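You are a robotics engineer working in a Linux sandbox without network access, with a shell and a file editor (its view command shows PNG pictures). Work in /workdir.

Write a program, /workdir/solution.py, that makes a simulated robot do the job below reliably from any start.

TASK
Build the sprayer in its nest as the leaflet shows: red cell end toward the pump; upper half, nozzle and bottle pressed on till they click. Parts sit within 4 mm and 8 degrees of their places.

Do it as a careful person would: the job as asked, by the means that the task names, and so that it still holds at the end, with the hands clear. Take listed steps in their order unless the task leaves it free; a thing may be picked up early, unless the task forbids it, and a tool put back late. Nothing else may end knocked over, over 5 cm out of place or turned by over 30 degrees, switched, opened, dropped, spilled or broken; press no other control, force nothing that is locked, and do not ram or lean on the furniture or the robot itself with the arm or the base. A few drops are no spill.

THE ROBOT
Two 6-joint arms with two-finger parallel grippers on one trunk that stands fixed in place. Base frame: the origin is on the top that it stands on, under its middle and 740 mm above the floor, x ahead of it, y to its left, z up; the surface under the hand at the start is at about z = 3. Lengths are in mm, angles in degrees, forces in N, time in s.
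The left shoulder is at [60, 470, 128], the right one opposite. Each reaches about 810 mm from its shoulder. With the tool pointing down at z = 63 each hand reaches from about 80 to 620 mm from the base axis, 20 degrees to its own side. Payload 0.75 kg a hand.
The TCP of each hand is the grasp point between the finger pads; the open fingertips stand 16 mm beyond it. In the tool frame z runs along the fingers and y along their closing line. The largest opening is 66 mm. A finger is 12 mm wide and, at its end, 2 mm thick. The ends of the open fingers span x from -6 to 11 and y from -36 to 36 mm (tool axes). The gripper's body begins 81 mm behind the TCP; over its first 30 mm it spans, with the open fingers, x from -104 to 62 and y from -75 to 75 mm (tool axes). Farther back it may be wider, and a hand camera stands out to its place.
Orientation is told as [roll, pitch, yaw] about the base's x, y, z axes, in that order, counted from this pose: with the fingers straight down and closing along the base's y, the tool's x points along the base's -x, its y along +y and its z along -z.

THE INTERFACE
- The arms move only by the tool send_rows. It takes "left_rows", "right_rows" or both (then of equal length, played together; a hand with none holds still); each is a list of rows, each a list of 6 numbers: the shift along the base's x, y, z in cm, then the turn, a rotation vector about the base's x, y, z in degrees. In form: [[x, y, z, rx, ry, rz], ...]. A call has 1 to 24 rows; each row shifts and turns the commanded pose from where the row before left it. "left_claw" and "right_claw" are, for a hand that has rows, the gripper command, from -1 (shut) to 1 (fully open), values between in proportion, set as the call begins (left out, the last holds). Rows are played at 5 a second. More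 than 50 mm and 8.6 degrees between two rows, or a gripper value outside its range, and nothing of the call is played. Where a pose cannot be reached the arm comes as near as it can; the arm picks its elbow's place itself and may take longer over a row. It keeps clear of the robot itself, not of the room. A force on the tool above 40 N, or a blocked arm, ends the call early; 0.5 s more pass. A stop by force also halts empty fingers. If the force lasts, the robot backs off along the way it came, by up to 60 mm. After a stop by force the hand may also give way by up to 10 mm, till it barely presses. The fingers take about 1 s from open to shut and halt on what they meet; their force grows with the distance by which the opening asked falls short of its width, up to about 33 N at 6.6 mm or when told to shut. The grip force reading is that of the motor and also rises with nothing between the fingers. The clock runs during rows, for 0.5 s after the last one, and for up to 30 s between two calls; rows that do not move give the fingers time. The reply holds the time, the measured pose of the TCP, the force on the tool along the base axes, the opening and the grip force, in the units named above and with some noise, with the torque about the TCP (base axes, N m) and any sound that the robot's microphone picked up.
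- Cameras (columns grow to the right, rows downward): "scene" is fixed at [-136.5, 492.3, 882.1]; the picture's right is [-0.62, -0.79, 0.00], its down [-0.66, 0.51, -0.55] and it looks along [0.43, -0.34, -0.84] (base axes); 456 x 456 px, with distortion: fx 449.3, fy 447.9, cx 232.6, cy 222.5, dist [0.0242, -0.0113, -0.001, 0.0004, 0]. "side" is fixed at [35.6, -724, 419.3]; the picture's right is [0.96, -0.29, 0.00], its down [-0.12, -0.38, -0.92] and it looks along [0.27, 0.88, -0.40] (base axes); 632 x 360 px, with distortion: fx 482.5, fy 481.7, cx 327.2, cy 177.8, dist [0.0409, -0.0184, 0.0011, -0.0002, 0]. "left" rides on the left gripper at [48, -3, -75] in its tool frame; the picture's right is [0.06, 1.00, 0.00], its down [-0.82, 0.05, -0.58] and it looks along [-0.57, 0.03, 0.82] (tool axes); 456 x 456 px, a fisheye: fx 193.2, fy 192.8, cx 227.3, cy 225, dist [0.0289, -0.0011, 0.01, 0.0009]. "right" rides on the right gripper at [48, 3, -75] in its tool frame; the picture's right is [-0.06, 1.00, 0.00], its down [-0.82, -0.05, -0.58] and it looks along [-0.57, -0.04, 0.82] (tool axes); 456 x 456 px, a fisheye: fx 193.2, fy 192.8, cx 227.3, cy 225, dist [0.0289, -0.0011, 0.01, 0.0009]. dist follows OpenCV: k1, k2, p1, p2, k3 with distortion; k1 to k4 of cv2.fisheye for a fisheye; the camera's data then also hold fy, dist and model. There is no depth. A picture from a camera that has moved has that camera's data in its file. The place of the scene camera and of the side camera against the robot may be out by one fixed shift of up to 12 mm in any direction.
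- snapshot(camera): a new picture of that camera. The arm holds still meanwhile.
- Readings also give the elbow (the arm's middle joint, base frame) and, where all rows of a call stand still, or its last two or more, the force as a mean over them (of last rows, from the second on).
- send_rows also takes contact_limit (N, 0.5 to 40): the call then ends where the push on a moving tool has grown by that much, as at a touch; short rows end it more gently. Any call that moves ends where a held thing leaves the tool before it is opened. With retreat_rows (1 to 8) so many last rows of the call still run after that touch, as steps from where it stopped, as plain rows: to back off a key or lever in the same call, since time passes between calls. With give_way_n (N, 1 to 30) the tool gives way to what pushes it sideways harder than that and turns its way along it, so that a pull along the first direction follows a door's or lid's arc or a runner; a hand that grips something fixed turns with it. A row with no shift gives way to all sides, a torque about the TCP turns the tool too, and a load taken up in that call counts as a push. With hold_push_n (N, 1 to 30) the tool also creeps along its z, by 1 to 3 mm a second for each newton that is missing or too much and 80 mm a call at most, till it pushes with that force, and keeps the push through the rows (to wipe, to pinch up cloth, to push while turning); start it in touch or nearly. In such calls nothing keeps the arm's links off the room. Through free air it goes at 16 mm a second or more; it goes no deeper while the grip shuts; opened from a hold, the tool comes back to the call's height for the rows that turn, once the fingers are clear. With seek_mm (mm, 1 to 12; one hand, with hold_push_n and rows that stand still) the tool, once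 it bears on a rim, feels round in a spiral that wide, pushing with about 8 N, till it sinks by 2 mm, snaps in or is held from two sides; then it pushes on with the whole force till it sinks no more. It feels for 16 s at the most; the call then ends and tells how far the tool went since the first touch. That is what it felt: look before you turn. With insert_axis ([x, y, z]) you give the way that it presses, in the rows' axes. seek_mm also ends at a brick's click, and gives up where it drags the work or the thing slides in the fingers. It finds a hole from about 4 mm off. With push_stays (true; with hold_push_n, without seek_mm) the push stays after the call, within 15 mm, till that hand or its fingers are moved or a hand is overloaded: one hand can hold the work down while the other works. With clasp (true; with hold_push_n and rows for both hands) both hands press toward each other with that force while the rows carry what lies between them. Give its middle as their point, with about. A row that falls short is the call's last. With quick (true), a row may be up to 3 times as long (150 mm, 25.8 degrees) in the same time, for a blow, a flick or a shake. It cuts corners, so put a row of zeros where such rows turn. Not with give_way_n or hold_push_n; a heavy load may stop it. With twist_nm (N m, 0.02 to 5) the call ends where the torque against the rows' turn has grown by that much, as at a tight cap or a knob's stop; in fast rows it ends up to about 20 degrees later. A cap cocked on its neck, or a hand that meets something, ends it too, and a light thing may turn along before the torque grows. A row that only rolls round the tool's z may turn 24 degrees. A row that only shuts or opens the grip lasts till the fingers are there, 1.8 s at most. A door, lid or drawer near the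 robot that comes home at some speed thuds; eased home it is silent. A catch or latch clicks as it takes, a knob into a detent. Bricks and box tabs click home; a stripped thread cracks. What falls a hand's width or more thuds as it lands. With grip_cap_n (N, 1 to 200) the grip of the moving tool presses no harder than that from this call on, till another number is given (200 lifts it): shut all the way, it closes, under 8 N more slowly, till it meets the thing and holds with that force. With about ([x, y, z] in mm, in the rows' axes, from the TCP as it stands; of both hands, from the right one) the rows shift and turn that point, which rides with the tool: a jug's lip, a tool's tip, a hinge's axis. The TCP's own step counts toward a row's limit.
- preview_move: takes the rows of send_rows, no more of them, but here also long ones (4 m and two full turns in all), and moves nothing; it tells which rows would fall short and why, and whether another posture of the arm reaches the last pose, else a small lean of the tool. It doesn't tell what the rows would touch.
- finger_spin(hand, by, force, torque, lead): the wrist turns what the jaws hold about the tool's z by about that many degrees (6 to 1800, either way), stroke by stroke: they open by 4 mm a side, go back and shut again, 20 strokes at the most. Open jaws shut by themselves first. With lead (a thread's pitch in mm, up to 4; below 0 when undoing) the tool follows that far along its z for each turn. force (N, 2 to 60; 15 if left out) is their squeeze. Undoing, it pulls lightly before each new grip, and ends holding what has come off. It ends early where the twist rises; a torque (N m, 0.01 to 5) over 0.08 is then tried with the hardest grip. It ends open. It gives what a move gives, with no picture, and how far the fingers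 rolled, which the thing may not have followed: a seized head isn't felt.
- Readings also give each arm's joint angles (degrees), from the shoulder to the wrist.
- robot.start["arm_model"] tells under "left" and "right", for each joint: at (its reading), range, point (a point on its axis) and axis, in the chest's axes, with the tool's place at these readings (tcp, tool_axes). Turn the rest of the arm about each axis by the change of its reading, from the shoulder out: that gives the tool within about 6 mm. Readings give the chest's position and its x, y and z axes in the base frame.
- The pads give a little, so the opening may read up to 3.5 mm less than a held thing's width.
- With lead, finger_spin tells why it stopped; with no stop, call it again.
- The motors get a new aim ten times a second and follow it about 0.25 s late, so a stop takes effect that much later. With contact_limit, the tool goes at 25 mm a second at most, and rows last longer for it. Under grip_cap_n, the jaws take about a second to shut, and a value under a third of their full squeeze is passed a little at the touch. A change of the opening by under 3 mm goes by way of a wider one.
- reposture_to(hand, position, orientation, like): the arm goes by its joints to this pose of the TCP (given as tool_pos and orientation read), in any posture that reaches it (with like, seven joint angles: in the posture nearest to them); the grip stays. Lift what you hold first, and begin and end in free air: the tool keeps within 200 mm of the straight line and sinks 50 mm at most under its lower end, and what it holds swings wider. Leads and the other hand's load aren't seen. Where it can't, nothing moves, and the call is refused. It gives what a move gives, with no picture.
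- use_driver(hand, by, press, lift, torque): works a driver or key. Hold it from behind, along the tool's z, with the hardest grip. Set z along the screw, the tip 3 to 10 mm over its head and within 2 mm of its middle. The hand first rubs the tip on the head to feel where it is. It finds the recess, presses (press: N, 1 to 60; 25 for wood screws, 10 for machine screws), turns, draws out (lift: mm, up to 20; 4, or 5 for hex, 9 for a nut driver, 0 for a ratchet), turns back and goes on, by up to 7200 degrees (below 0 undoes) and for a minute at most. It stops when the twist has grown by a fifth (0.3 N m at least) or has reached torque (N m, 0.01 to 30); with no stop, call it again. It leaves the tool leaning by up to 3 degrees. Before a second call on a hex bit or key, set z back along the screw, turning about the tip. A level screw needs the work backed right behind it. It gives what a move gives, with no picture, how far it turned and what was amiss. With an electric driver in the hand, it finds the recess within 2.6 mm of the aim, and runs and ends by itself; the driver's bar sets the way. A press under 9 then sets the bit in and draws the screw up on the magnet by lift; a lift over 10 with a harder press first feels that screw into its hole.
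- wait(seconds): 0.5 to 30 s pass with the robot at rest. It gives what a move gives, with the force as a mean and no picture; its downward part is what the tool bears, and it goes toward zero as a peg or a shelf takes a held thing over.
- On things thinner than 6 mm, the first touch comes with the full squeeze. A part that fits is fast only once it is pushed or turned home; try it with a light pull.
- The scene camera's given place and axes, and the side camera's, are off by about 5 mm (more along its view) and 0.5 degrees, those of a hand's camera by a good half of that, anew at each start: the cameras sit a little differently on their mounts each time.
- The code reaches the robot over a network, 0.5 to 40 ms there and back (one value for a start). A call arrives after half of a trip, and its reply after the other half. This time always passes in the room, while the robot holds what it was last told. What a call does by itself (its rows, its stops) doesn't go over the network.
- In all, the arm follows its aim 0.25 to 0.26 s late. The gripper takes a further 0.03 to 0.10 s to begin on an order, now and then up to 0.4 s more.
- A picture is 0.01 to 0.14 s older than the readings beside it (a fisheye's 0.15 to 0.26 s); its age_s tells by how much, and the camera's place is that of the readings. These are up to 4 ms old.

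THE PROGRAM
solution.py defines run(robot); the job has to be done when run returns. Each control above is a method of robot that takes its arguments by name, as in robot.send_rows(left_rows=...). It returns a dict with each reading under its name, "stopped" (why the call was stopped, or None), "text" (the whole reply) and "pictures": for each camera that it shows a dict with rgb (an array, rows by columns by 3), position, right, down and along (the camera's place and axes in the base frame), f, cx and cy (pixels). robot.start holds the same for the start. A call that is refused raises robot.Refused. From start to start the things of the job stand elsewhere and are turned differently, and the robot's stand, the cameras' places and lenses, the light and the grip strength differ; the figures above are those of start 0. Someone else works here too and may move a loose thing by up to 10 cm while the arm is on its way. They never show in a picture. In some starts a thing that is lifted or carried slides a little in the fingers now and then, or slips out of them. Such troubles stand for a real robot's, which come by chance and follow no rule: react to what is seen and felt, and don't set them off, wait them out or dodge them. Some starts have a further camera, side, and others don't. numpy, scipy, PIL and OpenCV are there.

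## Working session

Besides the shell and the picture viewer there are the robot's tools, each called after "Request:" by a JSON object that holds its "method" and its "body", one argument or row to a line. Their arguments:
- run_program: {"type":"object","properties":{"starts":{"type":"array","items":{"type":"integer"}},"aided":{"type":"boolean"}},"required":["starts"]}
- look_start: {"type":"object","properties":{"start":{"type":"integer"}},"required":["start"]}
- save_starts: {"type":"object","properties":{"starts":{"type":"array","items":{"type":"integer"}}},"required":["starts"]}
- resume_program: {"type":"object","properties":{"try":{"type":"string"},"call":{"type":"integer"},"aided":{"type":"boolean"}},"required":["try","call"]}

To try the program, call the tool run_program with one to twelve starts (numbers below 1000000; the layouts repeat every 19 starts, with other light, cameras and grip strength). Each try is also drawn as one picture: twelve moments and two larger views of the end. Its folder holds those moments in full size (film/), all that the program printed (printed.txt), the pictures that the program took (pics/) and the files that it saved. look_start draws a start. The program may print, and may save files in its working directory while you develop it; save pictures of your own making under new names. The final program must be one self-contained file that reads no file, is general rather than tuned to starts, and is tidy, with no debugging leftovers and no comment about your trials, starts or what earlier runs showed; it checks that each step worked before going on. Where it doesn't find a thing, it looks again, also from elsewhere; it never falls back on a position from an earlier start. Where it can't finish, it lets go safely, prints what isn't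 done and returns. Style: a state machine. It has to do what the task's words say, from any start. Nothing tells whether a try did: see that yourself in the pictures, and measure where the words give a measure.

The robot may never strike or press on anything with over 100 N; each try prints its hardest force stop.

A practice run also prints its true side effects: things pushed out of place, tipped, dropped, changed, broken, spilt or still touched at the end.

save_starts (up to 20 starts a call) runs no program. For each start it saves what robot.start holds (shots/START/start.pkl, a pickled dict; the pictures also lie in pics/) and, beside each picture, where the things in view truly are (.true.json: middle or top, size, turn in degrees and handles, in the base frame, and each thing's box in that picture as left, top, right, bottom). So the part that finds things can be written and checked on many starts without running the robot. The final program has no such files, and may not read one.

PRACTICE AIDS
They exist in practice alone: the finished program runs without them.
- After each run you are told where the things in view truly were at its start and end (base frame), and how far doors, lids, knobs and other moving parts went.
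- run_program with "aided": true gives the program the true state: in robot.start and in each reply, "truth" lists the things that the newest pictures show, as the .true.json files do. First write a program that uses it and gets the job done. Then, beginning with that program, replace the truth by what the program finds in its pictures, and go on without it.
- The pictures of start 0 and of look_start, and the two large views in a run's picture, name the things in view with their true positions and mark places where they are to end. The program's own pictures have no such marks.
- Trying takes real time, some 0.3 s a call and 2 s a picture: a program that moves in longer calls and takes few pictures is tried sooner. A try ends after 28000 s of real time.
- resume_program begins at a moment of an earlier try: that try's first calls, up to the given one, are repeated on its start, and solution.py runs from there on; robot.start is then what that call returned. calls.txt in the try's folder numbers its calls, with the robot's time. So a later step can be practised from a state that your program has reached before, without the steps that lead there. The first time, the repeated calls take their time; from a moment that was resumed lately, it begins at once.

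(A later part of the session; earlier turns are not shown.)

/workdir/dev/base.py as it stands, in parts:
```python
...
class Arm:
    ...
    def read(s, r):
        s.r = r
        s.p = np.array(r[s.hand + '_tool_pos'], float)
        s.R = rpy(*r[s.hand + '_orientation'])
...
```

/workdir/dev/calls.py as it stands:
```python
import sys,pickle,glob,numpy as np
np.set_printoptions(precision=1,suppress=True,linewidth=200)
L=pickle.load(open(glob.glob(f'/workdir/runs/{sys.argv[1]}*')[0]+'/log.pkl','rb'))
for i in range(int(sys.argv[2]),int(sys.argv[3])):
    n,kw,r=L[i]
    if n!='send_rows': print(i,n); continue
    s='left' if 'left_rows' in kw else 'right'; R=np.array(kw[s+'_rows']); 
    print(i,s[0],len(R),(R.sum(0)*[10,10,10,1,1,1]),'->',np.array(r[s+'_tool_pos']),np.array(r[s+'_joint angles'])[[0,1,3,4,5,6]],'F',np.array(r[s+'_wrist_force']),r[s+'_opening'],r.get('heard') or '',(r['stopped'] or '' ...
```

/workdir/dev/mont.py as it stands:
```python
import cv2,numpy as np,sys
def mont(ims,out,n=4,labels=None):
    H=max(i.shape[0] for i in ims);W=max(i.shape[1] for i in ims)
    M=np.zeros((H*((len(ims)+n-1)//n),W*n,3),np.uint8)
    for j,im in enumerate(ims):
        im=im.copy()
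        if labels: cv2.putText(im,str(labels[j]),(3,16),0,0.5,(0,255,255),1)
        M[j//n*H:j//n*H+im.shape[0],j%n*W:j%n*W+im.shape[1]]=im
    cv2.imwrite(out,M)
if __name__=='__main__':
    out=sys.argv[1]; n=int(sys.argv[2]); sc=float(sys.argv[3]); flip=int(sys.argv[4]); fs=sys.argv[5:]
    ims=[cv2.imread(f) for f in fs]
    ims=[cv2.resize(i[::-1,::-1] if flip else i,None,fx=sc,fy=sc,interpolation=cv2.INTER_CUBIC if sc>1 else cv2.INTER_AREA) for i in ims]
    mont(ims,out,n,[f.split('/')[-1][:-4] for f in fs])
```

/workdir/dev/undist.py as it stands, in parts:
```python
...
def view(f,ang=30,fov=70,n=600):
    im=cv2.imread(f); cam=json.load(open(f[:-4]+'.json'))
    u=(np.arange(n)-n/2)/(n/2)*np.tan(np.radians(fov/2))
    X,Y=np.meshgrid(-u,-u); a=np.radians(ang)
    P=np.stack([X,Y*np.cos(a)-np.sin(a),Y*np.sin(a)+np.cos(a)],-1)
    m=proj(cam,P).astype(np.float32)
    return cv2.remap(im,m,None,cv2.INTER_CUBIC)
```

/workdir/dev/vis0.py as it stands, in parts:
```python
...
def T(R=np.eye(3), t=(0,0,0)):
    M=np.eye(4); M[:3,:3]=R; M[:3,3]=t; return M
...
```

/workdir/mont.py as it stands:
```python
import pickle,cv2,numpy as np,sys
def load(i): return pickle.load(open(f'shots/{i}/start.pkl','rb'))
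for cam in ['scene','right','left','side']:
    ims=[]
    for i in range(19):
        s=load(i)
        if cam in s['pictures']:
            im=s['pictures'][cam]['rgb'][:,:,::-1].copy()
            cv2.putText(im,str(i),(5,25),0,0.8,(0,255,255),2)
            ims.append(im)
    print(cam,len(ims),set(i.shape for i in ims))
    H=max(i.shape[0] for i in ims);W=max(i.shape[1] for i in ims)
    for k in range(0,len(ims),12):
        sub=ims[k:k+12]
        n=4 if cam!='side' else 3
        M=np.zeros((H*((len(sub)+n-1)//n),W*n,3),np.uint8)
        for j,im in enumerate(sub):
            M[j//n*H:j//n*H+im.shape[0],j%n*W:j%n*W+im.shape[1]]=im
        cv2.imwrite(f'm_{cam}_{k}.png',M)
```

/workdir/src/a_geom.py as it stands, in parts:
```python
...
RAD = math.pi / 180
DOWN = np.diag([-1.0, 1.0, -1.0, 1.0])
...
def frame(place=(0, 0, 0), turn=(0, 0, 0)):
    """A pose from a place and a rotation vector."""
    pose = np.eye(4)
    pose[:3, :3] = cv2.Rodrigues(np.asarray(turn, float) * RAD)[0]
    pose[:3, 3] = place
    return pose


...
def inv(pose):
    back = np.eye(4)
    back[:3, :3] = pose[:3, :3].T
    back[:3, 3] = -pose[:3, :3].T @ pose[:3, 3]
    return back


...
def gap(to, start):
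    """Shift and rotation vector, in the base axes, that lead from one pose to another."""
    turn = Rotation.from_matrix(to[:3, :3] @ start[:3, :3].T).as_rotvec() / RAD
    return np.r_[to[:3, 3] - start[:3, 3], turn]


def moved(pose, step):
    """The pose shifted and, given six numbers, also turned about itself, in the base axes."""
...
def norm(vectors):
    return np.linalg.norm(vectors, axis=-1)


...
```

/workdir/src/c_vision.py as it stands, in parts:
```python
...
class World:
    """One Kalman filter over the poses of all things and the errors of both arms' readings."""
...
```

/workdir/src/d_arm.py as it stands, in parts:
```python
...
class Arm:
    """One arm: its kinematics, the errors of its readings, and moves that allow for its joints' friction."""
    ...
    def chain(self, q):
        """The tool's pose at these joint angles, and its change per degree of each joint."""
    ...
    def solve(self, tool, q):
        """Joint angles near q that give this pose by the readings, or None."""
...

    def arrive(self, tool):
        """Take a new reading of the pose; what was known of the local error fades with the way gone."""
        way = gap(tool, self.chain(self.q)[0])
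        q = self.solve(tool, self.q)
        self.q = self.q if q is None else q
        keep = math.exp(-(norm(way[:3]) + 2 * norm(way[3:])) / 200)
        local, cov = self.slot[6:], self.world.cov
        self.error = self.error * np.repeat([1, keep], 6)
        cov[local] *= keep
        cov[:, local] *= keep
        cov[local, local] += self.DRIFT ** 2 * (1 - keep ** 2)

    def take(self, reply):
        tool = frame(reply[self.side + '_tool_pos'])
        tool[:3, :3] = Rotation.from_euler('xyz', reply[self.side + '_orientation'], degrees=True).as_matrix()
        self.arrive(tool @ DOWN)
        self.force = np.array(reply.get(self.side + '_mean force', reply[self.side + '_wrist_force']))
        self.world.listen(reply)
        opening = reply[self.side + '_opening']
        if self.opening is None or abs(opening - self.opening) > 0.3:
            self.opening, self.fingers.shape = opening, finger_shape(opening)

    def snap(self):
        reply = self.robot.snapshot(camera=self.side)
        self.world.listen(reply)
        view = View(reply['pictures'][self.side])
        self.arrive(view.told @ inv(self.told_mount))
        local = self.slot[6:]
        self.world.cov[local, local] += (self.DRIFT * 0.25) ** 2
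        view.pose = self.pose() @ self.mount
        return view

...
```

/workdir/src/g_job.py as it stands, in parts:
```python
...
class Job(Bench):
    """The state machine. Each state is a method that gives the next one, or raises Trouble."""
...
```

```bash
cd /workdir; python - <<'E'
import re
p='src/d_arm.py'; s=open(p).read()
s=s.replace("""    def arrive(self, tool):
        \"\"\"Take a new reading of the pose; what was known of the local error fades with the way gone.\"\"\"
        way = gap(tool, self.chain(self.q)[0])
        q = self.solve(tool, self.q)
        self.q = self.q if q is None else q
""","""    def arrive(self, tool, near):
        \"\"\"Take a new reading of the pose; what was known of the local error fades with the way gone.\"\"\"
        way = gap(tool, self.chain(self.q)[0])
        q = self.solve(tool, near)
        self.q = near if q is None else q
""")
s=s.replace("self.arrive(tool @ DOWN)","self.arrive(tool @ DOWN, np.array(reply[self.side + '_joint angles'])[self.JOINTS])")
s=s.replace("self.arrive(view.told @ inv(self.told_mount))","self.arrive(view.told @ inv(self.told_mount), self.q)")
open(p,'w').write(s)
E
grep -n "STATE\|SETBACK\|CUT\|CRAMP\|END\|plan\|gripped\|offset\|HEARD\|felt" runs/040_start22/dbg.txt | cut -c1-170 | head -150
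```

```text
1:STATE take_bearings nest call 0
4:STATE choose nest call 4
5:STATE find lower half call 4
26:STATE choose lower half call 7
27:STATE find cell call 7
111:STATE choose cell call 37
112:STATE fetch lower half call 37
113:   plan lower half 2.7 left (-84, 13.7, -6.5) 10 lean 3
118:   gripped lower half 14.0 [ 0.7  0.6  3.4 -0.7  0.8 -0.2]
120:STATE lay lower half call 51
128:   offset lower half [ 2.4  1.2  1.8 -0.8  0.1  0.9] T [187, -21, 21] -89 2 [8, 35]
129:STATE release lower half call 75
130:STATE check lower half call 79
132:   offset lower half [-1.5  0.3  1.9 -0.  -0.4 -0.3] T [183, -20, 18] -90 0 [8, 28]
133:STATE choose lower half call 82
134:STATE fetch cell call 82
135:   plan cell 1.9 right (0, 0, 0) 9 lean 1
140:   gripped cell 13.3 [-0.9  0.6 -2.3 -0.1 -0.6  0.1]
142:STATE bed cell call 97
147:STATE check cell call 110
150:   offset cell [ 0.4 -1.3  6.9 -0.  -0.7 -2.1] T [145, 61, 27] -91 9 [16, 37]
152:   offset cell [ 0.6 -1.4  7.3  0.   0.4 -2.5] T [145, 61, 27] -91 9 [16, 37]
155:   offset cell [ 0.8 -1.4  9.7  0.   1.7 -2.1] T [145, 61, 27] -91 9 [16, 37]
156:SETBACK the cell does not lie in its seat
157:STATE recover cell call 116
158:STATE choose cell call 118
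159:STATE find cell call 118
196:STATE choose cell call 168
197:STATE fetch cell call 168
198:   plan cell 0.1 right (0, 0, 0) 9 lean 0
204:   gripped cell 15.0 [ 0.5 -2.4 -0.6  0.7 -0.3 -0.7]
206:STATE bed cell call 179
210:STATE check cell call 192
212:   offset cell [-0.5 -0.6 -0.  -0.   0.2  0.2] T [144, 62, 28] -92 22 [15, 41]
213:STATE choose cell call 193
214:STATE fetch pump call 193
215:   plan pump 0.2 right (0, 0, 0) 9 lean 2
220:   gripped pump 23.2 [ 1.3  0.6 -1.5 -0.2  0.3 -0.1]
222:STATE bed pump call 206
226:STATE check pump call 219
228:   offset pump [-1.5  0.4 -0.1  0.  -0.7 -0.2] T [242, -20, 28] -90 7 [14, 41]
229:STATE choose pump call 220
230:STATE fetch collar call 220
231:   plan collar 1.8 right (0, 0, 7) 6 lean 10
236:   gripped collar 21.7 [ 0.3  0.4 -0.1 -0.1 -0.1  0.1]
238:STATE slot collar call 232
247:   felt 3.05
248:   offset collar [-1.6  0.4  3.8 -0.   0.5  0.1] T [214, -78, 31] -91 90 [16, 46]
253:   felt -0.43
254:   offset collar [-0.4  0.1  0.4  0.   0.3  0. ] T [215, -77, 28] -91 90 [13, 42]
255:STATE release collar call 264
256:STATE check collar call 268
258:   offset collar [-0.5  0.1  0.5  0.  -0.2 -0.2] T [215, -77, 28] -91 90 [13, 42]
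259:STATE choose collar call 269
260:STATE fetch muzzle plate call 269
261:   plan muzzle plate 0.1 right (0, 0, 11) 7 lean 0
266:   gripped muzzle plate 4.7 [-0.3 -0.2 -0.   0.2 -0.1 -0. ]
268:STATE slot muzzle plate call 279
277:   felt -0.14
278:   offset muzzle plate [ 0.2  0.5  0.9 -0.2 -0.4 -0.4] T [243, -117, 28] 0 90 [10, 45]
279:STATE release muzzle plate call 302
280:STATE check muzzle plate call 306
282:   offset muzzle plate [-0.2 -0.   0.6 -0.4 -0.  -0.4] T [243, -117, 28] 0 90 [11, 45]
283:STATE choose muzzle plate call 307
284:STATE fetch switch panel call 307
285:   plan switch panel 0.8 right (0, 0, 11) 7 lean 0
290:   gripped switch panel 5.3 [ 0.2 -0.6 -0.7  0.2  0.  -0.1]
292:STATE slot switch panel call 316
301:   felt 1.95
302:   offset switch panel [-0.1 -0.3  7.5 -0.7 -1.3  0.1] T [242, 75, 28] 0 90 [10, 45]
308:   felt 4.13
309:   offset switch panel [ 0.1  1.4  4.5  0.1  1.8 -0.1] T [244, 77, 30] 0 91 [13, 47]
314:   felt 1.66
315:   offset switch panel [ 0.7 -0.2  1.9  0.3 -1.5 -0.1] T [244, 75, 28] 0 91 [10, 46]
320:   felt 3.84
321:   offset switch panel [0.1 1.4 3.6 0.1 0.4 0. ] T [243, 77, 30] 0 91 [13, 47]
326:   felt 3.69
327:   offset switch panel [ 0.6  3.2  3.4  0.1 -1.   0.2] T [244, 78, 30] 0 91 [13, 47]
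328:SETBACK the switch panel does not go down into its groove
329:STATE recover switch panel call 406
330:STATE slot switch panel call 410
339:   felt 2.24
340:   offset switch panel [ 0.2  2.   3.6  0.5 -0.3  0.2] T [244, 75, 30] 0 93 [13, 47]
345:   felt -0.45
346:   offset switch panel [ 0.4 -0.7  1.2 -0.7 -0.5  0.2] T [244, 72, 28] 0 90 [11, 45]
347:STATE release switch panel call 447
348:STATE check switch panel call 451
350:   offset switch panel [ 0.5 -0.1  0.5 -0.  -0.2  0.6] T [244, 72, 28] 0 90 [11, 45]
351:STATE choose switch panel call 452
352:STATE inspect upper half call 452
355:   offset cell [-0.2  1.7  1.  -0.  -0.9 -5.1] T [145, 63, 23] -95 0 [16, 30]
356:   offset pump [-1.5  0.1 -0.8 -0.  -0.4  0.2] T [243, -22, 28] -90 0 [16, 40]
357:   offset collar [-0.3  0.   0.3 -0.  -0.2  0.3] T [216, -79, 28] -90 90 [14, 42]
358:   offset switch panel [ 1.1 -0.4  0.1 -0.  -0.1  0.1] T [244, 72, 28] 0 90 [11, 45]
360:   offset muzzle plate [-0.1 -0.1 -0.  -0.1  0.2  0.6] T [242, -120, 28] 0 90 [10, 45]
361:STATE choose upper half call 456
362:STATE fetch upper half call 456
363:   plan upper half 0.7 left (-84, 13.7, 7) 10 lean 1
368:   gripped upper half 14.3 [-0.7  0.1 -1.6 -0.1 -0.6 -0.1]
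370:STATE lay upper half call 470
379:   offset upper half [ 0.8  0.8  4.7  1.7 -2.   0.2] T [183, -21, 40] -90 2 [26, 54]
387:   offset upper half [ 1.2  1.   5.6  1.1 -2.2  0.8] T [183, -22, 41] -90 2 [28, 53]
394:   offset upper half [ 0.4 -1.3  5.4 -0.5 -1.  -0.3] T [180, -23, 43] -91 2 [28, 58]
401:   offset upper half [ 1.1 -0.8  5.5 -0.5 -1.2 -0.2] T [181, -22, 43] -91 2 [28, 57]
402:SETBACK the upper half does not go down into its seat
403:STATE recover upper half call 538
404:STATE lay upper half call 542
413:   offset upper half [ 1.9  2.9  4.6  1.7 -2.5  0.9] T [182, -21, 40] -90 2 [28, 53]
420:   offset upper half [ 2.  -1.3  5.5 -0.8 -1.   0.4] T [181, -24, 43] -91 3 [28, 59]
428:   offset upper half [ 0.2  0.6  6.4  0.9 -2.7  0.1] T [180, -23, 43] -91 2 [28, 58]
436:   offset upper half [-0.6 -0.5  7.1  0.1 -2.5 -0.1] T [179, -23, 43] -91 2 [28, 59]
437:SETBACK the upper half does not go down into its seat
438:STATE recover upper half call 609
439:STATE lay upper half call 613
448:   offset upper half [ 2.1  1.6  5.2  0.8 -2.3  1.2] T [183, -22, 41] -89 2 [28, 54]
456:   offset upper half [ 2.8  0.7  4.1  1.9 -2.1  1.3] T [182, -23, 40] -89 2 [28, 53]
464:   offset upper half [-0.3 -0.7  7.5  0.1 -2.7  0.2] T [180, -23, 43] -90 2 [28, 58]
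472:   offset upper half [-1.5  0.8  7.6  1.2 -3.6  0.8] T [178, -23, 43] -89 3 [28, 58]
473:SETBACK the upper half does not go down into its seat
474:STATE recover upper half call 686
475:STATE lay upper half call 690
484:   offset upper half [ 1.2 -1.   9.4  1.4 -3.9  0.6] T [182, -23, 43] -88 4 [27, 59]
493:   offset upper half [ 0.8 -0.5  8.7  1.1 -3.8  0.6] T [181, -23, 43] -89 3 [28, 58]
503:   offset upper half [ 0.3  0.7  5.9  1.7 -3.   0.5] T [181, -21, 41] -89 3 [26, 56]
510:   offset upper half [ 0.1 -1.9  7.3 -0.7 -0.9 -0.1] T [181, -22, 44] -89 2 [30, 58]
511:SETBACK the upper half does not go down into its seat
512:STATE recover upper half call 750
513:STATE lay upper half call 754
521:   offset upper half [ 2.5 -0.1  6.7 -0.1 -0.2  1.2] T [184, -21, 44] -88 1 [33, 55]
528:   offset upper half [ 1.8 -0.1  5.4 -0.3  0.1  0.8] T [184, -20, 43] -88 1 [30, 55]
535:   offset upper half [ 0.4 -0.6  3.3 -0.6  0.1  1. ] T [183, -21, 40] -88 1 [27, 54]
536:STATE release upper half call 791
537:STATE check upper half call 795
539:STATE choose upper half call 796
540:STATE press upper half call 796
543:   HEARD snap 1
545:STATE choose upper half call 807
546:STATE fetch nozzle call 807
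547:   plan nozzle 5.4 right (0, -1, 0) 7 lean 17
548:   plan nozzle 5.5 right (0, -1, 0) 7 lean 17
549:   plan nozzle 5.4 right (0, -1, 0) 7 lean 17
550:   plan nozzle 9.8 right (0, -1, 0) 7 lean 17
551:   plan nozzle 5.5 right (0, -1, 0) 7 lean 17
552:   plan nozzle 5.4 right (0, -1, 0) 7 lean 17
553:   plan nozzle 5.4 right (0, -1, 0) 7 lean 17
554:   plan nozzle 5.4 right (0, -1, 0) 7 lean 17
555:   plan nozzle 5.4 right (0, -1, 0) 7 lean 17
556:   plan nozzle 5.5 right (0, -1, 0) 7 lean 17
557:   plan nozzle 5.4 right (0, -1, 0) 7 lean 17
558:   plan nozzle 5.5 right (0, -1, 0) 7 lean 17
```

```bash
cd /workdir; sed -n '559,$p' runs/040_start22/dbg.txt | grep -v "plan nozzle" | cut -c1-170 | head -120; ls runs/040_start22
```

```text
   look 810 r nest 1.00/0.21 nozzle 1.00/1.00
   look 812 r nest 1.00/0.13 nozzle 1.00/1.00
   settle 0 [-0.1  0.7 -0.3  0.1  0.4 -0.3]
   settle 0 [-0.5  0.  -0.5  0.1  0.1 -0.1]
   gripped nozzle 16.5 [-0.1 -0.9 -0.2  0.   0.2 -0. ]
   look 817 r nest 1.00/0.23 nozzle 0.98/0.62
STATE push nozzle call 817
   look 819 r nest 0.72/0.29 lower half 0.90/0.31 nozzle 0.92/0.61
   look 821 r nest 0.62/0.27 lower half 0.98/0.26 nozzle 0.96/0.61
   settle 1 [-0.3 -0.4 -1.5 -0.1  0.1  0.1]
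   look 824 r nest 0.72/0.25 lower half 0.94/0.24 nozzle 0.94/0.62
   settle 2 [ 0.1  0.1 -0.5 -0.2  0.1  0. ]
   offset nozzle [ -0.  -13.1   0.5   0.2  -0.   -0. ] T [247, -137, 32] 2 92 [22, 42]
   push [ -2.1 -10.6  -3.   -0.4   0.   -0. ] [-2.5 -4.3 -0.1]
   push [-0.9 -7.3 -3.1 -0.6  0.  -0.1] [-3.2 -5.2  0.2]
   push [-0.5 -5.7 -1.3 -0.4 -0.  -0.1] [ 0.  -2.3 -4.4]
   push [-0.  -4.7 -0.7 -0.3 -0.  -0. ] [-1.1 -4.3 -4.3]
   push [ 0.5 -3.1  1.1 -0.1 -0.  -0.1] [-2.6 -7.  -3.2]
   push [ 2.2 -0.8  3.5  0.1 -0.  -0.2] [-2.  -7.9 -0.5]
   push [ 4.4  1.4  5.7  0.4 -0.  -0.5] [-2.  -8.8  0.9]
   push [ 6.   3.4  7.7  0.6 -0.  -0.8] [-1.5 -8.6  0.6]
   push [ 7.   5.2  8.6  0.7 -0.  -1. ] [ -1.9 -10.3   2.1]
   HEARD snap 2
   push [ 7.7  7.8  8.7  0.9 -0.  -0.9] [ -2.  -10.1   2.8]
STATE release nozzle call 836
STATE check nozzle call 840
   look 841 r nest 0.97/0.38 lower half 0.24/0.54
STATE choose nozzle call 841
STATE fetch bottle call 841
   plan bottle 4.7 right (-5, 0, 0) 9.0 lean 10
   look 843 r nest 0.88/0.48 bottle 1.00/1.00
   look 845 r nest 0.92/0.46 bottle 1.00/1.00
   settle 0 [ 0.9 -0.1 -0.2 -0.2  0.  -0.1]
   settle 2 [ 0.2  0.7 -0.9  0.2 -0.1  0. ]
   gripped bottle 34.7 [-0.9  0.4  0.6 -0.1 -0.1  0.4]
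   look 852 r nest 0.87/0.39 bottle 0.94/0.85
STATE push bottle call 852
   look 854 r nest 0.99/0.26 lower half 0.21/0.41 bottle 0.77/0.85
   look 856 r nest 0.98/0.22 lower half 0.29/0.24 bottle 0.90/0.85
   settle 1 [-0.8  0.7 -0.4  0.2  0.6 -0. ]
   look 859 r nest 0.98/0.20 lower half 0.24/0.21 bottle 0.97/0.84
   settle 3 [-0.3 -0.3  0.4 -0.5  0.4  0.3]
   offset bottle [-22.6   0.4  -0.3   0.   -0.4  -0.3] T [148, -76, 26] -89 90 [8, 45]
   push [-21.5  -0.8  -0.5  -0.    0.2   0.2] [-2.6 -5.5  0.9]
   push [-15.8  -0.   -0.5  -0.    0.2   0.3] [-2.7 -5.2  1.5]
   push [-11.5   0.2  -0.4   0.    0.1   0. ] [-2.1 -3.4  1.5]
   push [-11.2   0.3  -0.5  -0.    0.3   0.6] [-3.9 -4.8  1.8]
   push [-5.  -0.9 -0.5  0.   0.3  0.6] [-3.4 -5.3  1.8]
   push [-3.6 -0.3 -0.6 -0.   0.4  0.5] [-4.1 -5.7  2.3]
   push [-2.2  0.  -0.6  0.   0.4  0.6] [-4.1 -5.1  2.1]
   push [-0.3  0.1 -0.6 -0.   0.3  0.5] [-3.8 -5.5  2.3]
   push [ 3.3 -0.7 -0.5  0.   0.3  0.4] [-3.5 -4.9  1.6]
   push [ 4.5 -0.3 -0.5 -0.   0.2  0.4] [-3.5 -4.6  2.4]
   push [ 6.  -0.1 -0.7 -0.   0.1  0.3] [-3.7 -5.6  2.4]
   push [ 8.4 -0.4 -0.7  0.   0.1  0.2] [-3.7 -5.7  1.7]
   look 876 r nest 1.00/0.20 lower half 0.12/0.26 bottle 0.91/0.83
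   settle 4 [ 0.3  0.6  0.5  0.1 -0.4  0.1]
   offset bottle [-23.4  -0.6  -0.5  -0.    0.4  -0.1] T [148, -77, 26] -88 90 [7, 45]
   push [-20.    1.6  -0.4   0.    0.1   0.1] [-2.3 -5.5  2.1]
   push [-13.3  -0.   -0.    0.   -0.   -0.1] [-2.  -4.8  0.2]
   push [-10.7   0.1  -0.3   0.   -0.    0.2] [-2.6 -5.7  1.4]
   push [-7.1  0.3 -0.5  0.  -0.1  0.1] [-3.  -5.5  2. ]
   push [-3.4  0.5 -0.6  0.   0.   0.1] [-3.1 -5.3  2.1]
   push [-1.6  0.4 -0.5  0.   0.   0.1] [-3.2 -5.4  1.7]
   push [ 0.3  1.2 -0.6  0.   0.   0.1] [-3.4 -5.7  2. ]
   push [ 1.9  1.2 -0.5  0.   0.   0.1] [-3.  -5.3  1.6]
   push [ 3.9  1.1 -0.3  0.   0.   0.1] [-3.  -5.4  1.9]
   push [ 6.   1.5 -0.5  0.   0.   0.1] [-3.3 -5.4  2.1]
   push [ 8.8  1.  -0.5  0.   0.   0. ] [-3.  -6.2  0.7]
   look 893 r nest 1.00/0.21 lower half 0.08/0.24 bottle 0.94/0.84
   settle 2 [ 0.2  0.2 -0.4 -0.1 -0.2  0.1]
   offset bottle [-23.2  -0.2   0.4   0.    0.2  -0.1] T [148, -77, 27] -88 90 [8, 46]
   push [-18.6  -0.3  -0.4  -0.   -0.2   0. ] [-2.1 -4.7  0.6]
   push [-14.6   0.4  -0.4  -0.   -0.1  -0.1] [-2.2 -5.7  0.2]
   push [-10.1   0.4  -0.4   0.   -0.1  -0. ] [-2.4 -5.9  0.5]
   push [-5.7 -0.   0.2 -0.   0.  -0.1] [-2.3 -5.1 -0. ]
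   push [-2.   0.7 -0.4 -0.   0.   0.1] [-2.2 -5.2  0.1]
   push [-0.2  0.7 -0.8 -0.  -0.   0.1] [-2.6 -5.9 -0.1]
   push [ 1.4  0.8 -0.6  0.   0.   0. ] [-2.7 -5.8  0.3]
   push [ 3.7  0.3 -0.7  0.  -0.   0. ] [-2.2 -5.5  0.5]
   push [ 5.4  0.7 -0.4  0.  -0.   0. ] [-2.5 -5.7  0.7]
   push [ 7.4  0.6 -0.6  0.  -0.   0. ] [-2.8 -5.3  0.4]
   push [ 8.2  0.8 -0.6  0.  -0.   0. ] [-2.7 -5.8  0.5]
SETBACK the bottle does not click
STATE recover bottle call 906
STATE push bottle call 911
   look 913 r nest 0.97/0.27 lower half 0.05/0.46 bottle 0.77/0.85
   look 915 r nest 1.00/0.23 lower half 0.17/0.32 bottle 0.90/0.85
   settle 0 [ 0.5 -0.  -1.7  0.   0.2  0.2]
   look 917 r nest 0.98/0.21 lower half 0.13/0.24 bottle 0.93/0.85
   settle 2 [ 0.2  0.4  0.5 -0.2 -0.3  0.1]
   offset bottle [-23.3  -0.3  -0.5   0.    0.3  -0.1] T [148, -77, 26] -88 90 [7, 44]
   push [-18.6  -1.2  -0.6   0.    0.2   0.3] [-2.1 -4.   1.1]
   push [-15.6  -0.7  -0.4  -0.    0.2   0.1] [-2.5 -5.6  0.7]
   push [-12.1   0.3   0.1   0.   -0.2   0.1] [-2.5 -5.7  0.7]
   push [-7.3  1.  -0.7 -0.   0.2  0.1] [-1.7 -4.2  0.8]
   push [-2.2 -0.1  1.1  0.  -0.3  0.2] [ 0.6  2.4 -3.3]
   push [-0.8 -1.   1.6  0.  -0.2 -0. ] [-0.2  0.3 -4. ]
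   push [ 1.8  0.2  3.1  0.  -0.4  0. ] [-0.8 -0.8 -3.4]
   push [ 3.6 -0.   4.1  0.  -0.4  0. ] [-0.8 -1.4 -3. ]
   push [ 5.6  0.   5.   0.  -0.4  0. ] [-0.6 -1.7 -2.5]
   push [ 8.1  0.4  6.1  0.  -0.5  0.1] [-1.  -2.4 -1.7]
   look 931 r nest 1.00/0.21 lower half 0.13/0.24 bottle 0.96/0.85
   settle 5 [-0.8 -0.2  0.1 -0.3  0.4 -0. ]
   offset bottle [-22.2   0.2  -0.1   0.   -0.4   0. ] T [148, -76, 26] -88 91 [7, 45]
   push [-21.6   0.6  -0.8  -0.    0.1   0.2] [-2.8 -5.5  1.5]
   push [-13.8  -1.   -0.7  -0.    0.2  -0.1] [-2.4 -5.7  0.5]
   push [-10.6  -0.7  -0.5  -0.    0.2  -0.1] [-2.1 -5.4 -0. ]
   push [-7.1 -0.7 -0.7 -0.   0.2 -0.1] [-2.5 -5.9  0.3]
   push [-3.5 -0.1 -0.5 -0.  -0.   0. ] [-2.4 -5.5  1.1]
   push [-1.8  0.4 -0.3 -0.  -0.1 -0.1] [-2.6 -5.4  0.5]
   push [ 0.6  0.2 -0.5 -0.  -0.1 -0.1] [-2.4 -5.7  0.5]
   push [ 2.6  0.1 -0.6  0.  -0.1  0. ] [-2.1 -4.6  1.3]
   push [ 3.   0.3 -0.6  0.  -0.1  0.1] [-3.1 -5.7  1.8]
   push [ 6.3  0.3 -0.5 -0.  -0.1  0.1] [-2.7 -5.7  0.3]
   push [ 8.5 -0.1 -0.5 -0.  -0.1 -0. ] [-2.3 -5.7  0.7]
   look 949 r nest 1.00/0.20 lower half 0.11/0.25 bottle 0.93/0.85
   settle 2 [ 0.2  0.3  0.2  0.  -0.1  0.2]
   offset bottle [-23.3  -0.3  -0.2  -0.    0.1  -0.2] T [148, -77, 26] -89 90 [8, 45]
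   push [-17.8  -0.3  -0.5  -0.    0.1  -0.3] [-2.1 -5.5  0.7]
calls.txt
cps.pkl
dbg.txt
film
film.png
log.pkl
marks.pkl
pics
printed.txt
solution.py
```

```bash
cd /workdir; python dev/calls.py 040_start22 817 842; python - <<'E'
import pickle
L=pickle.load(open('/workdir/runs/040_start22/log.pkl','rb'))
print(L[0][2]['arm_model']['right']['range'])
print(L[833][2]['text'])
E
```

```text
817 snapshot
818 r 10 [  5.9 186.9 -13.2  -1.5   1.9   2.1] -> [ 246.3 -150.5   62.5] [ 54.6   4.4 119.4  13.4  46.3 127.7] F [0.2 0.3 1.8] 16.5  
819 snapshot
820 r 4 [  3.4  -1.4 -14.7   0.9  -0.1   0. ] -> [ 248.1 -151.1   47.7] [ 53.9   5.9 121.   15.3  42.9 125.3] F [-0.1  0.6  2. ] 16.5  
821 snapshot
822 r 2 [ 1.2  2.3 10.7  1.5 -1.   0.3] -> [ 248.2 -150.1   50.2] [ 53.9   5.3 121.3  15.7  42.3 124.6] F [ 3.3  5.7 -1.9] 16.5  
823 r 5 [ -2.   -2.4 -19.6  -1.1   0.9  -0. ] -> [ 248.1 -152.    38.4] [ 53.8   6.7 122.1  16.3  40.6 123.4] F [-0.7 -0.2  3.3] 16.5  
824 snapshot
825 r 2 [ 1.6  3.7 11.9  1.9 -1.1 -0. ] -> [ 248.9 -150.3   41.2] [ 53.8   6.3 122.3  16.6  40.  123.4] F [ 2.   3.5 -2.5] 16.5  
826 r 2 [-1.  -0.5 -0.2 -0.2  0.3  0.1] -> [ 248.  -150.3   41.3] [ 53.8   6.2 122.3  16.9  40.2 123.2] F [ 2.2  3.9 -2.6] 16.5  
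827 r 3 [-0.4  3.9 -8.5 -1.3  0.6  0.1] -> [ 246.1 -147.7   37.9] [ 54.3   7.1 121.8  16.6  40.5 124. ] F [-1.7 -3.8  0. ] 16.5  
828 r 4 [ 0.5  3.6  0.9  0.1 -0.1  0. ] -> [ 247.2 -144.4   37.9] [ 54.5   7.7 120.9  16.4  40.8 124.6] F [-2.6 -4.3  0.5] 16.5  
829 r 4 [ 2.3  6.2 11.9  1.7 -1.3 -0.1] -> [ 247.5 -142.8   39.6] [ 54.8   7.5 120.8  15.8  40.4 125.2] F [-0.5 -2.7 -4.8] 16.5  
830 r 4 [-0.1  2.  -0.   0.  -0.  -0. ] -> [ 247.9 -141.8   40.2] [ 54.9   7.5 120.7  15.6  40.4 125.4] F [-1.7 -4.1 -4.4] 16.5  
831 r 4 [-0.1  2.  -0.   0.  -0.  -0. ] -> [ 248.4 -140.2   41.9] [ 55.    7.5 120.4  15.5  40.5 125.6] F [-2.9 -7.5 -2.6] 16.5  
832 r 4 [-0.1  2.  -0.   0.  -0.  -0. ] -> [ 250.  -137.9   44.3] [ 55.1   7.5 119.9  15.3  40.6 126. ] F [-1.7 -7.3  0.7] 16.5  
833 r 4 [-0.1  2.  -0.   0.  -0.  -0. ] -> [ 252.  -135.7   46.4] [ 55.1   7.5 119.4  15.2  40.6 126.3] F [-2.2 -8.6  2. ] 16.5  
834 r 4 [-0.1  2.  -0.   0.  -0.  -0. ] -> [ 253.5 -133.7   48.3] [ 55.1   7.5 119.   15.1  40.6 126.7] F [-0.9 -9.   0. ] 16.5  
835 r 4 [-0.1  2.  -0.   0.  -0.  -0. ] -> [ 254.4 -131.9   49.2] [ 55.2   7.6 118.6  15.   40.6 127.1] F [-1.9 -9.8  2.3] 16.5  
836 r 4 [-0.1  2.  -0.   0.  -0.  -0. ] -> [ 255.  -129.3   49.3] [ 55.3   7.9 118.2  14.9  40.6 127.2] F [-1.1 -9.9  2.6] 16.5 snap 
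837 r 2 [ 5.4 -4.9 -0.3 -0.2 -0.1 -0.9] -> [ 255.8 -128.6   49.9] [ 55.2   7.9 118.1  15.2  40.4 126.6] F [-0.3 -2.3  2.4] 16.5  
838 r 7 [0. 0. 0. 0. 0. 0.] -> [ 254.7 -128.2   49.7] [ 55.4   8.  118.1  15.1  40.5 127.2] F [-1.7 -1.9 -0.1] 25.7  
839 r 3 [ 2.5 -2.7 21.1  1.3 -0.8 -0.4] -> [ 254.2 -131.1   62.9] [ 55.    5.9 118.1  15.2  42.2 127. ] F [ 0.   0.9 -5.1] 25.7  
840 r 6 [-1.1 -8.2 25.5  0.5 -0.2  0.2] -> [ 254.5 -138.5   89.1] [ 54.1   2.  117.4  14.8  46.4 127.2] F [ 1.   2.  -3.5] 65.8  
841 snapshot
[[-175.0, 175.0], [-104.0, 70.0], [0.0, 0.0], [2.0, 178.0], [-175.0, 175.0], [-105.0, 126.0], [-175.0, 175.0]]
clock: 1034.4
left_tool_pos: [250.9, 366.2, 181.3]
left_orientation: [-4.5, -2.0, 0.5]
left_wrist_force: [1.3, -0.9, 0.0]
left_mean force: [1.17, -0.58, -0.15]
left_wrist_torque: [0.04, -0.04, -0.02]
left_opening: 0.0
left_finger_force: 18.2
left_joint angles: [25.6, -29.0, 0.0, 126.4, 3.3, 78.9, 25.5]
left_elbow: [-25.7, 509.0, 419.1]
right_tool_pos: [252.0, -135.7, 46.4]
right_orientation: [2.0, 16.5, -81.5]
right_wrist_force: [-2.2, -8.6, 2.0]
right_mean force: [-1.96, -8.8, 0.87]
right_wrist_torque: [-0.05, 0.09, 0.0]
right_opening: 16.5
right_finger_force: 22.9
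right_joint angles: [55.1, 7.5, 0.0, 119.4, 15.2, 40.6, 126.3]
right_elbow: [114.5, -390.7, 416.7]
right joints allow a turn about the tool's z of: [50.0, -300.0]
chest position: [-0.2, -0.0, 128.2]
chest axes: [[1.0, 0.0, 0.0], [0.0, 1.0, 0.0], [0.0, 0.0, 1.0]]
```

View /workdir/runs/040_start22/film.png

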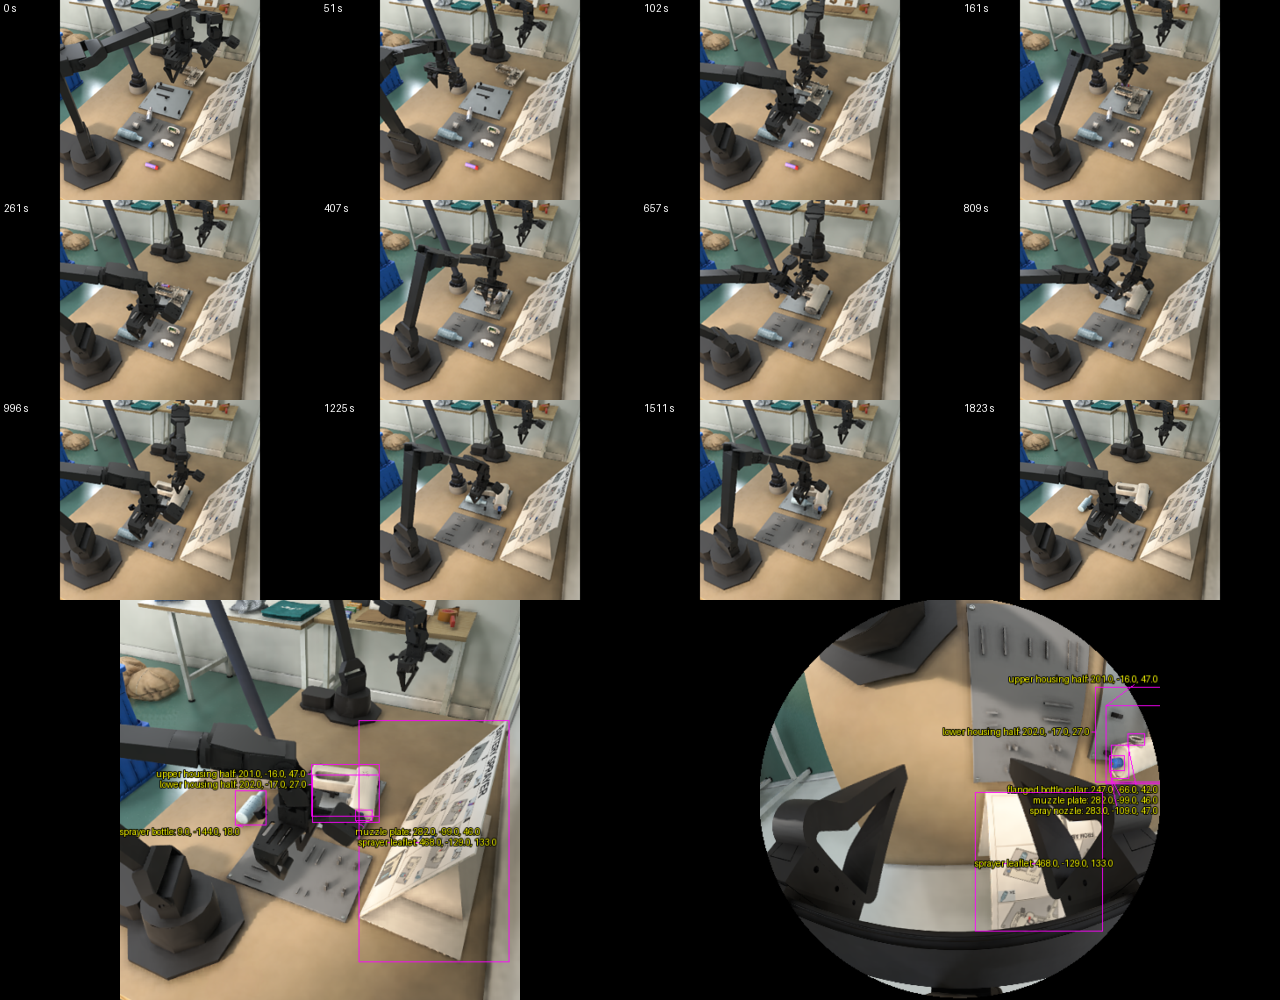

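```bash
cd /workdir; for s in 21 24 26 27; do echo == $s; grep -A30 "STATE push nozzle" runs/040_start$s/dbg.txt | grep "  push\|HEARD\|offset" | head -14 | cut -c1-120; done
cat > /tmp/k.py <<'E'
exec(open('/workdir/dev/use.py').read()); exec(open('/workdir/dev/devlog.py').read())
X=[];Y=[]
for s in (21,24,26,27,22):
    L=pickle.load(open(f'/workdir/runs/040_start{s}/log.pkl','rb'))
    class R: start=L[0][2]; log=L
    b=Job(R()); last={}
    for n,kw,r in L[1:]:
        if n!='send_rows': continue
        side='left' if 'left_rows' in kw else 'right'; a=b.arms[side=='right']; a.take(r)
        J=a.chain(a.q)[1]; W=np.r_[np.array(r[side+'_wrist_force']),np.array(r[side+'_wrist_torque'])*1000*RAD]
        tau=J.T@W/RAD/1000  # N m
        rows=np.array(kw[side+'_rows']); d=rows.sum(0)*[10,10,10,1,1,1]
        if side in last and np.abs(d).max()<15 and np.abs(rows[-1]).max()==0 and last[side][2]:
            X.append(np.linalg.solve(J,d)-(a.q-last[side][0])); Y.append(tau-last[side][1])
        last[side]=(a.q.copy(),tau,np.abs(rows[-1]).max()==0)
X=np.array(X);Y=np.array(Y);print(len(X))
for i in range(6):
    k=X[:,i]@Y[:,i]/(X[:,i]@X[:,i]); print(i,'Nm/deg',round(k,3),'res',np.std(Y[:,i]-k*X[:,i]).round(3),np.std(Y[:,i]).round(3))
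E
python /tmp/k.py
```

```text
== 21
   offset nozzle [  0.7 -13.9   1.2   0.1  -0.   -0.1] T [343, -143, 30] 0 91 [20, 40]
   push [ -2.3 -11.2  -2.8  -0.2   0.   -0. ] [-4.3 -3.8 -0.1]
   push [-1.7 -7.7 -2.2 -0.3  0.   0.3] [-4.2 -3.8 -0.3]
   push [ 1.7 -4.8 -0.8 -0.3  0.  -0.1] [-4.6 -4.7 -0.3]
   push [ 2.6 -3.4 -1.4 -0.4  0.  -0.3] [-4.4 -5.3  0.2]
   push [ 2.8 -1.8 -1.  -0.4  0.  -0.2] [-5.  -6.2 -0.5]
   push [ 2.8 -1.  -1.3 -0.5  0.  -0.2] [-4.2 -6.5  1.2]
   push [ 3.  -0.7 -1.3 -0.4  0.  -0.2] [-5.5 -8.   1.4]
   push [ 3.2  0.8 -1.3 -0.4  0.  -0.2] [-6.4 -9.8  1.9]
   push [ 3.1  2.7 -1.5 -0.5  0.  -0.1] [ -6.3 -10.1   2.6]
   HEARD snap 2
   push [ 3.2  4.9 -1.2 -0.4  0.  -0.2] [-6.7 -9.7  2.3]
== 24
   offset nozzle [ -0.3 -13.    0.7   0.   -0.    0. ] T [394, -89, 30] 1 89 [20, 41]
   push [ 0.1 -8.8  0.3 -0.1  0.  -0. ] [-5.3 -5.4 -0.2]
   push [ 0.9 -7.8 -1.2 -0.3 -0.  -0.2] [-4.2 -5.3  0.7]
   push [ 1.4 -5.  -1.4 -0.3  0.  -0.4] [-6.1 -7.7 -0.2]
   push [ 1.7 -4.2 -1.7 -0.4  0.  -0.4] [-7.  -8.9  0.6]
   push [ 1.8 -3.9 -1.4 -0.6  0.  -0.5] [-7.2 -9.9  0. ]
   push [ 1.8 -2.6 -1.1 -0.6  0.  -0.5] [ -7.6 -10.8   1. ]
   push [ 2.2 -1.5 -1.6 -0.6  0.  -0.4] [ -8.8 -12.6   2.7]
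   HEARD snap 2
   push [ 1.6  0.9 -1.4 -0.6  0.  -0.4] [ -7.8 -11.1   1.8]
== 26
   offset nozzle [  0.1 -12.7   0.5  -0.1  -0.    0.1] T [243, -139, 31] 2 91 [22, 41]
   push [ -1.3 -11.5  -2.6  -0.3   0.    0.1] [-2.4 -4.   0.8]
   push [-0.1 -8.  -1.8 -0.2  0.  -0.2] [-3.  -5.1 -0.5]
   push [ 1.4 -4.8 -2.1 -0.2  0.  -0.4] [-2.6 -5.7 -0.6]
   push [ 1.7 -3.8 -2.1 -0.4  0.  -0.4] [-2.8 -7.4  0.4]
   push [ 1.7 -3.5 -2.  -0.5  0.  -0.4] [-3.  -8.4  0.1]
   push [ 1.9 -2.1 -2.5 -0.7  0.  -0.4] [ -3.7 -10.    1. ]
   push [ 2.1  0.1 -2.6 -0.7  0.  -0.4] [-3.1 -9.9  0.9]
   HEARD snap 2
   push [ 1.9  1.3 -2.7 -0.7  0.  -0.5] [-3.  -9.7  1.8]
== 27
   offset nozzle [ -0.1 -13.2  -0.5   0.2   0.   -0.2] T [347, -138, 28] 1 90 [18, 37]
   push [  0.6 -11.7  -0.3  -0.    0.   -0. ] [-3.5 -3.6 -0.2]
   push [-0.2 -7.3 -0.1  0.1  0.   0.1] [-4.3 -4.4  2.4]
   push [-0.  -5.4  0.1 -0.1 -0.   0.2] [-5.3 -6.4  2. ]
   push [ 0.1 -5.  -0.1 -0.1  0.   0.2] [-6.6 -7.8  2.5]
   push [ 0.1 -3.7 -0.4 -0.3  0.   0.2] [-6.8 -8.6  1.5]
   push [ 0.2 -2.7 -0.5 -0.3  0.   0.1] [-7.2 -9.7  3.8]
   push [ 0.3  0.  -0.3 -0.4  0.   0.3] [-7.  -9.4  3.9]
   HEARD snap 2
   push [ 0.2  1.4 -0.5 -0.4  0.   0.1] [ -7.9 -10.6   4.7]
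   HEARD snap 1
   HEARD snap 2
   HEARD snap 3
   HEARD snap 1
   HEARD snap 2
   HEARD snap 3
   HEARD snap 1
   HEARD pop 0
   HEARD snap 1
   HEARD pop 0
   HEARD snap 1
   HEARD pop 0
   HEARD snap 1
   HEARD pop 0
   HEARD snap 1
   HEARD snap 2
   HEARD snap 3
   HEARD snap 1
   HEARD snap 2
   HEARD snap 3
   HEARD snap 1
   HEARD snap 2
1877
0 Nm/deg -0.668 res 0.459 0.467
1 Nm/deg -0.968 res 1.209 1.329
2 Nm/deg -0.66 res 1.614 1.625
3 Nm/deg -0.238 res 0.173 0.179
4 Nm/deg -0.833 res 1.077 1.101
5 Nm/deg -0.009 res 0.041 0.041
```

```bash
cd /workdir; cat >> /tmp/k.py <<'E'
for i in range(6):
    m=(np.abs(X[:,i])>0.25)&(np.abs(X[:,i])<2.5); r=Y[m,i]/X[m,i]; print(i,m.sum(),np.percentile(r,[10,25,50,75,90]).round(3))
E
python /tmp/k.py | tail -6
```

```text
0 109 [-1.82 -1.41 -0.71 -0.05  0.65]
1 543 [-6.02 -3.17 -1.07 -0.47  0.46]
2 394 [-6.72 -4.09 -0.78  1.46  5.17]
3 324 [-0.92 -0.53 -0.19  0.09  0.35]
4 544 [-4.96 -2.19 -0.54  0.65  3.83]
5 390 [-0.16 -0.09 -0.01  0.08  0.15]
```

```bash
cd /workdir; cat > /tmp/k2.py <<'E'
exec(open('/workdir/dev/use.py').read()); exec(open('/workdir/dev/devlog.py').read())
L=pickle.load(open(f'/workdir/runs/040_start22/log.pkl','rb'))
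class R: start=L[0][2]; log=L
b=Job(R()); a=b.arms[1]; last=None; tot=np.zeros(6)
for n,kw,r in L[818:838]:
    if n!='send_rows': continue
    side='right'; a.take(r)
    J=a.chain(a.q)[1]; W=np.r_[np.array(r[side+'_wrist_force']),np.array(r[side+'_wrist_torque'])*1000*RAD]
    tau=J.T@W/RAD/1000
    d=np.array(kw[side+'_rows']).sum(0)*[10,10,10,1,1,1]
    if last is not None: tot+=np.linalg.solve(J,d)-(a.q-last)
    print(tot,tau,r[side+'_wrist_torque']); last=a.q.copy()
print(J)
E
python /tmp/k2.py
```

```text
[0. 0. 0. 0. 0. 0.] [ 0.06 -0.54 -0.49 -0.02  0.03 -0.05] [-0.15, 0.05, 0.07]
[-0.25  0.01  0.02  0.14 -0.17 -0.49] [ 0.2  -0.63 -0.57  0.02  0.01 -0.05] [-0.16, 0.02, 0.06]
[-0.22 -1.06 -0.33 -0.16  0.39 -0.18] [ 0.12  0.32 -1.77  0.09 -1.03 -0.08] [-0.12, 0.05, 0.1]
[-0.06  0.12 -0.22  0.09  0.01  0.01] [ 0.25 -1.06 -0.58  0.09  0.14 -0.05] [-0.08, 0.06, 0.07]
[-0.08 -1.16 -0.43  0.23  0.4  -0.34] [ 0.02  0.51 -0.89  0.07 -0.72 -0.01] [0.05, -0.04, 0.0]
[-0.12 -1.13 -0.43  0.18  0.53 -0.34] [ 0.06  0.43 -1.1   0.02 -0.88 -0.07] [0.07, -0.14, 0.03]
[-0.06  0.09 -1.06 -0.26  0.56 -0.15] [-0.21  0.25  1.43 -0.15  0.63  0.03] [0.11, -0.05, -0.05]
[ 0.03 -0.19 -0.82 -0.1   0.24 -0.32] [-0.03  0.15  1.65 -0.1   0.81  0.05] [0.1, -0.06, -0.07]
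[ 0.06 -1.39 -1.25  0.27  0.22 -0.44] [-0.32  2.14  2.39 -0.31  0.72  0.01] [-0.07, 0.1, 0.02]
[ 0.19 -1.15 -1.48  0.27  0.37 -0.22] [-0.27  1.93  2.75 -0.29  0.83  0.04] [0.1, -0.05, -0.06]
[ 0.26 -0.84 -1.53  0.38  0.33 -0.28] [-0.46  1.59  3.59 -0.49  1.45 -0.01] [0.05, -0.05, 0.0]
[ 0.45 -0.61 -1.33  0.42  0.18 -0.31] [-0.8   0.5   2.58 -0.43  1.39  0.03] [-0.11, 0.16, 0.02]
[ 0.64 -0.33 -1.3   0.51  0.38 -0.45] [-0.92  0.    2.61 -0.47  1.49  0.03] [-0.05, 0.09, 0.0]
[ 0.82 -0.1  -1.22  0.54  0.37 -0.55] [-1.48  0.73  3.02 -0.66  1.43  0.06] [-0.06, 0.09, -0.04]
[ 0.94  0.02 -1.21  0.58  0.39 -0.68] [-1.32 -0.14  2.73 -0.58  1.52  0.07] [-0.02, 0.03, -0.06]
   HEARD snap 1
[ 0.98 -0.05 -1.1   0.51  0.48 -0.5 ] [-1.63 -0.35  2.45 -0.64  1.36  0.07] [0.03, 0.01, -0.07]
[ 0.11 -0.2  -0.81 -0.02  0.69  0.13] [-0.29 -0.82  0.01 -0.12  0.23 -0.06] [0.05, 0.0, 0.06]
[[-5.96 -0.78 -3.65 -1.6  -2.47 -0.  ]
 [ 3.42 -1.12 -5.26  1.53 -2.34 -0.  ]
 [ 0.   -6.84 -5.09  0.48 -0.74 -0.  ]
 [ 0.   -0.82 -0.82  0.46 -0.7   0.  ]
 [ 0.    0.57  0.57  0.66  0.68  0.3 ]
 [ 1.    0.    0.   -0.59  0.21 -0.95]]
```

```bash
cd /workdir; cat > dev/fric.py <<'E'
import sys,pickle,glob
out=[]
for run in sys.argv[1:]:
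    d=glob.glob(f'/workdir/runs/{run}*')[0]; L=pickle.load(open(d+'/log.pkl','rb'))
    exec(open('/workdir/dev/use.py').read())
    class R: start=L[0][2]
    def dbg(*a): pass
    W=World(); A={s:Arm(R(),s,W) for s in ('left','right')}; cmd={}; 
    for i,(n,kw,r) in enumerate(L[1:],1):
        if n=='reposture_to':
            a=A[kw['hand']]; T=frame(kw['position']); T[:3,:3]=Rotation.from_euler('xyz',kw['orientation'],degrees=True).as_matrix(); cmd[a.side]=T@DOWN; a.take(r); a.aim=a.solve(cmd[a.side],a.q)
        if n!='send_rows': continue
        s='left' if 'left_rows' in kw else 'right'; a=A[s]; q0=a.q.copy(); aim0=a.aim.copy(); a.take(r)
        for row in kw[s+'_rows']: cmd[s]=moved(cmd[s],np.array(row)*[10,10,10,1,1,1])
        a.aim=a.solve(cmd[s],a.q)
        if a.aim is None: a.aim=a.q.copy()
        still=sum(1 for row in kw[s+'_rows'] if not any(row))
        T=a.chain(a.q)[0]
        out.append(dict(run=run,i=i,side=s,q=a.q.copy(),dq=a.q-q0,lag=a.aim-a.q,daim=a.aim-aim0,still=still,p=T[:3,3],r=norm(T[:2,3]-a.pivots[0,:2]),F=np.array(r[s+'_wrist_force'])))
pickle.dump(out,open('/workdir/dev/fric.pkl','wb')); print(len(out))
E
python dev/fric.py 040_start19 040_start21 040_start22 040_start24 040_start26 040_start27 040_start28 040_start29
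cat > /tmp/f2.py <<'E'
import pickle,numpy as np,cv2
D=pickle.load(open('/workdir/dev/fric.pkl','rb'))
im=np.full((900,1500,3),255,np.uint8)
cols=[(0,0,255),(0,150,0),(255,0,0),(0,140,255),(150,0,150),(120,120,0),(0,0,0),(130,130,130)]
runs=sorted({d['run'] for d in D})
for k,(j,lo,hi) in enumerate([(0,-1,1),(1,-4,1),(2,-2,2),(3,-1,1),(4,-1.5,1),(5,-1,1)]):
    x0,y0=500*(k%3),450*(k//3); cv2.rectangle(im,(x0,y0),(x0+499,y0+449),(0,0,0)); cv2.putText(im,f'j{j} {lo}..{hi}',(x0+5,y0+15),0,.5,(0,0,0))
    for d in D:
        if d['side']=='right' and d['still']>=1 and 0.12<abs(d['dq'][j])<3 and np.sign(d['dq'][j])==np.sign(d['daim'][j]) and d['p'][2]>20:
            x=x0+int((d['r']-150)/550*500); y=y0+int((hi-d['lag'][j])/(hi-lo)*450)
            if y0<y<y0+450:
                c=cols[runs.index(d['run'])]
                cv2.circle(im,(x,y),2,c,-1) if d['dq'][j]>0 else cv2.drawMarker(im,(x,y),c,cv2.MARKER_TILTED_CROSS,6)
cv2.imwrite('/workdir/v.png',im)
E
python /tmp/f2.py
```

```text
3584
```

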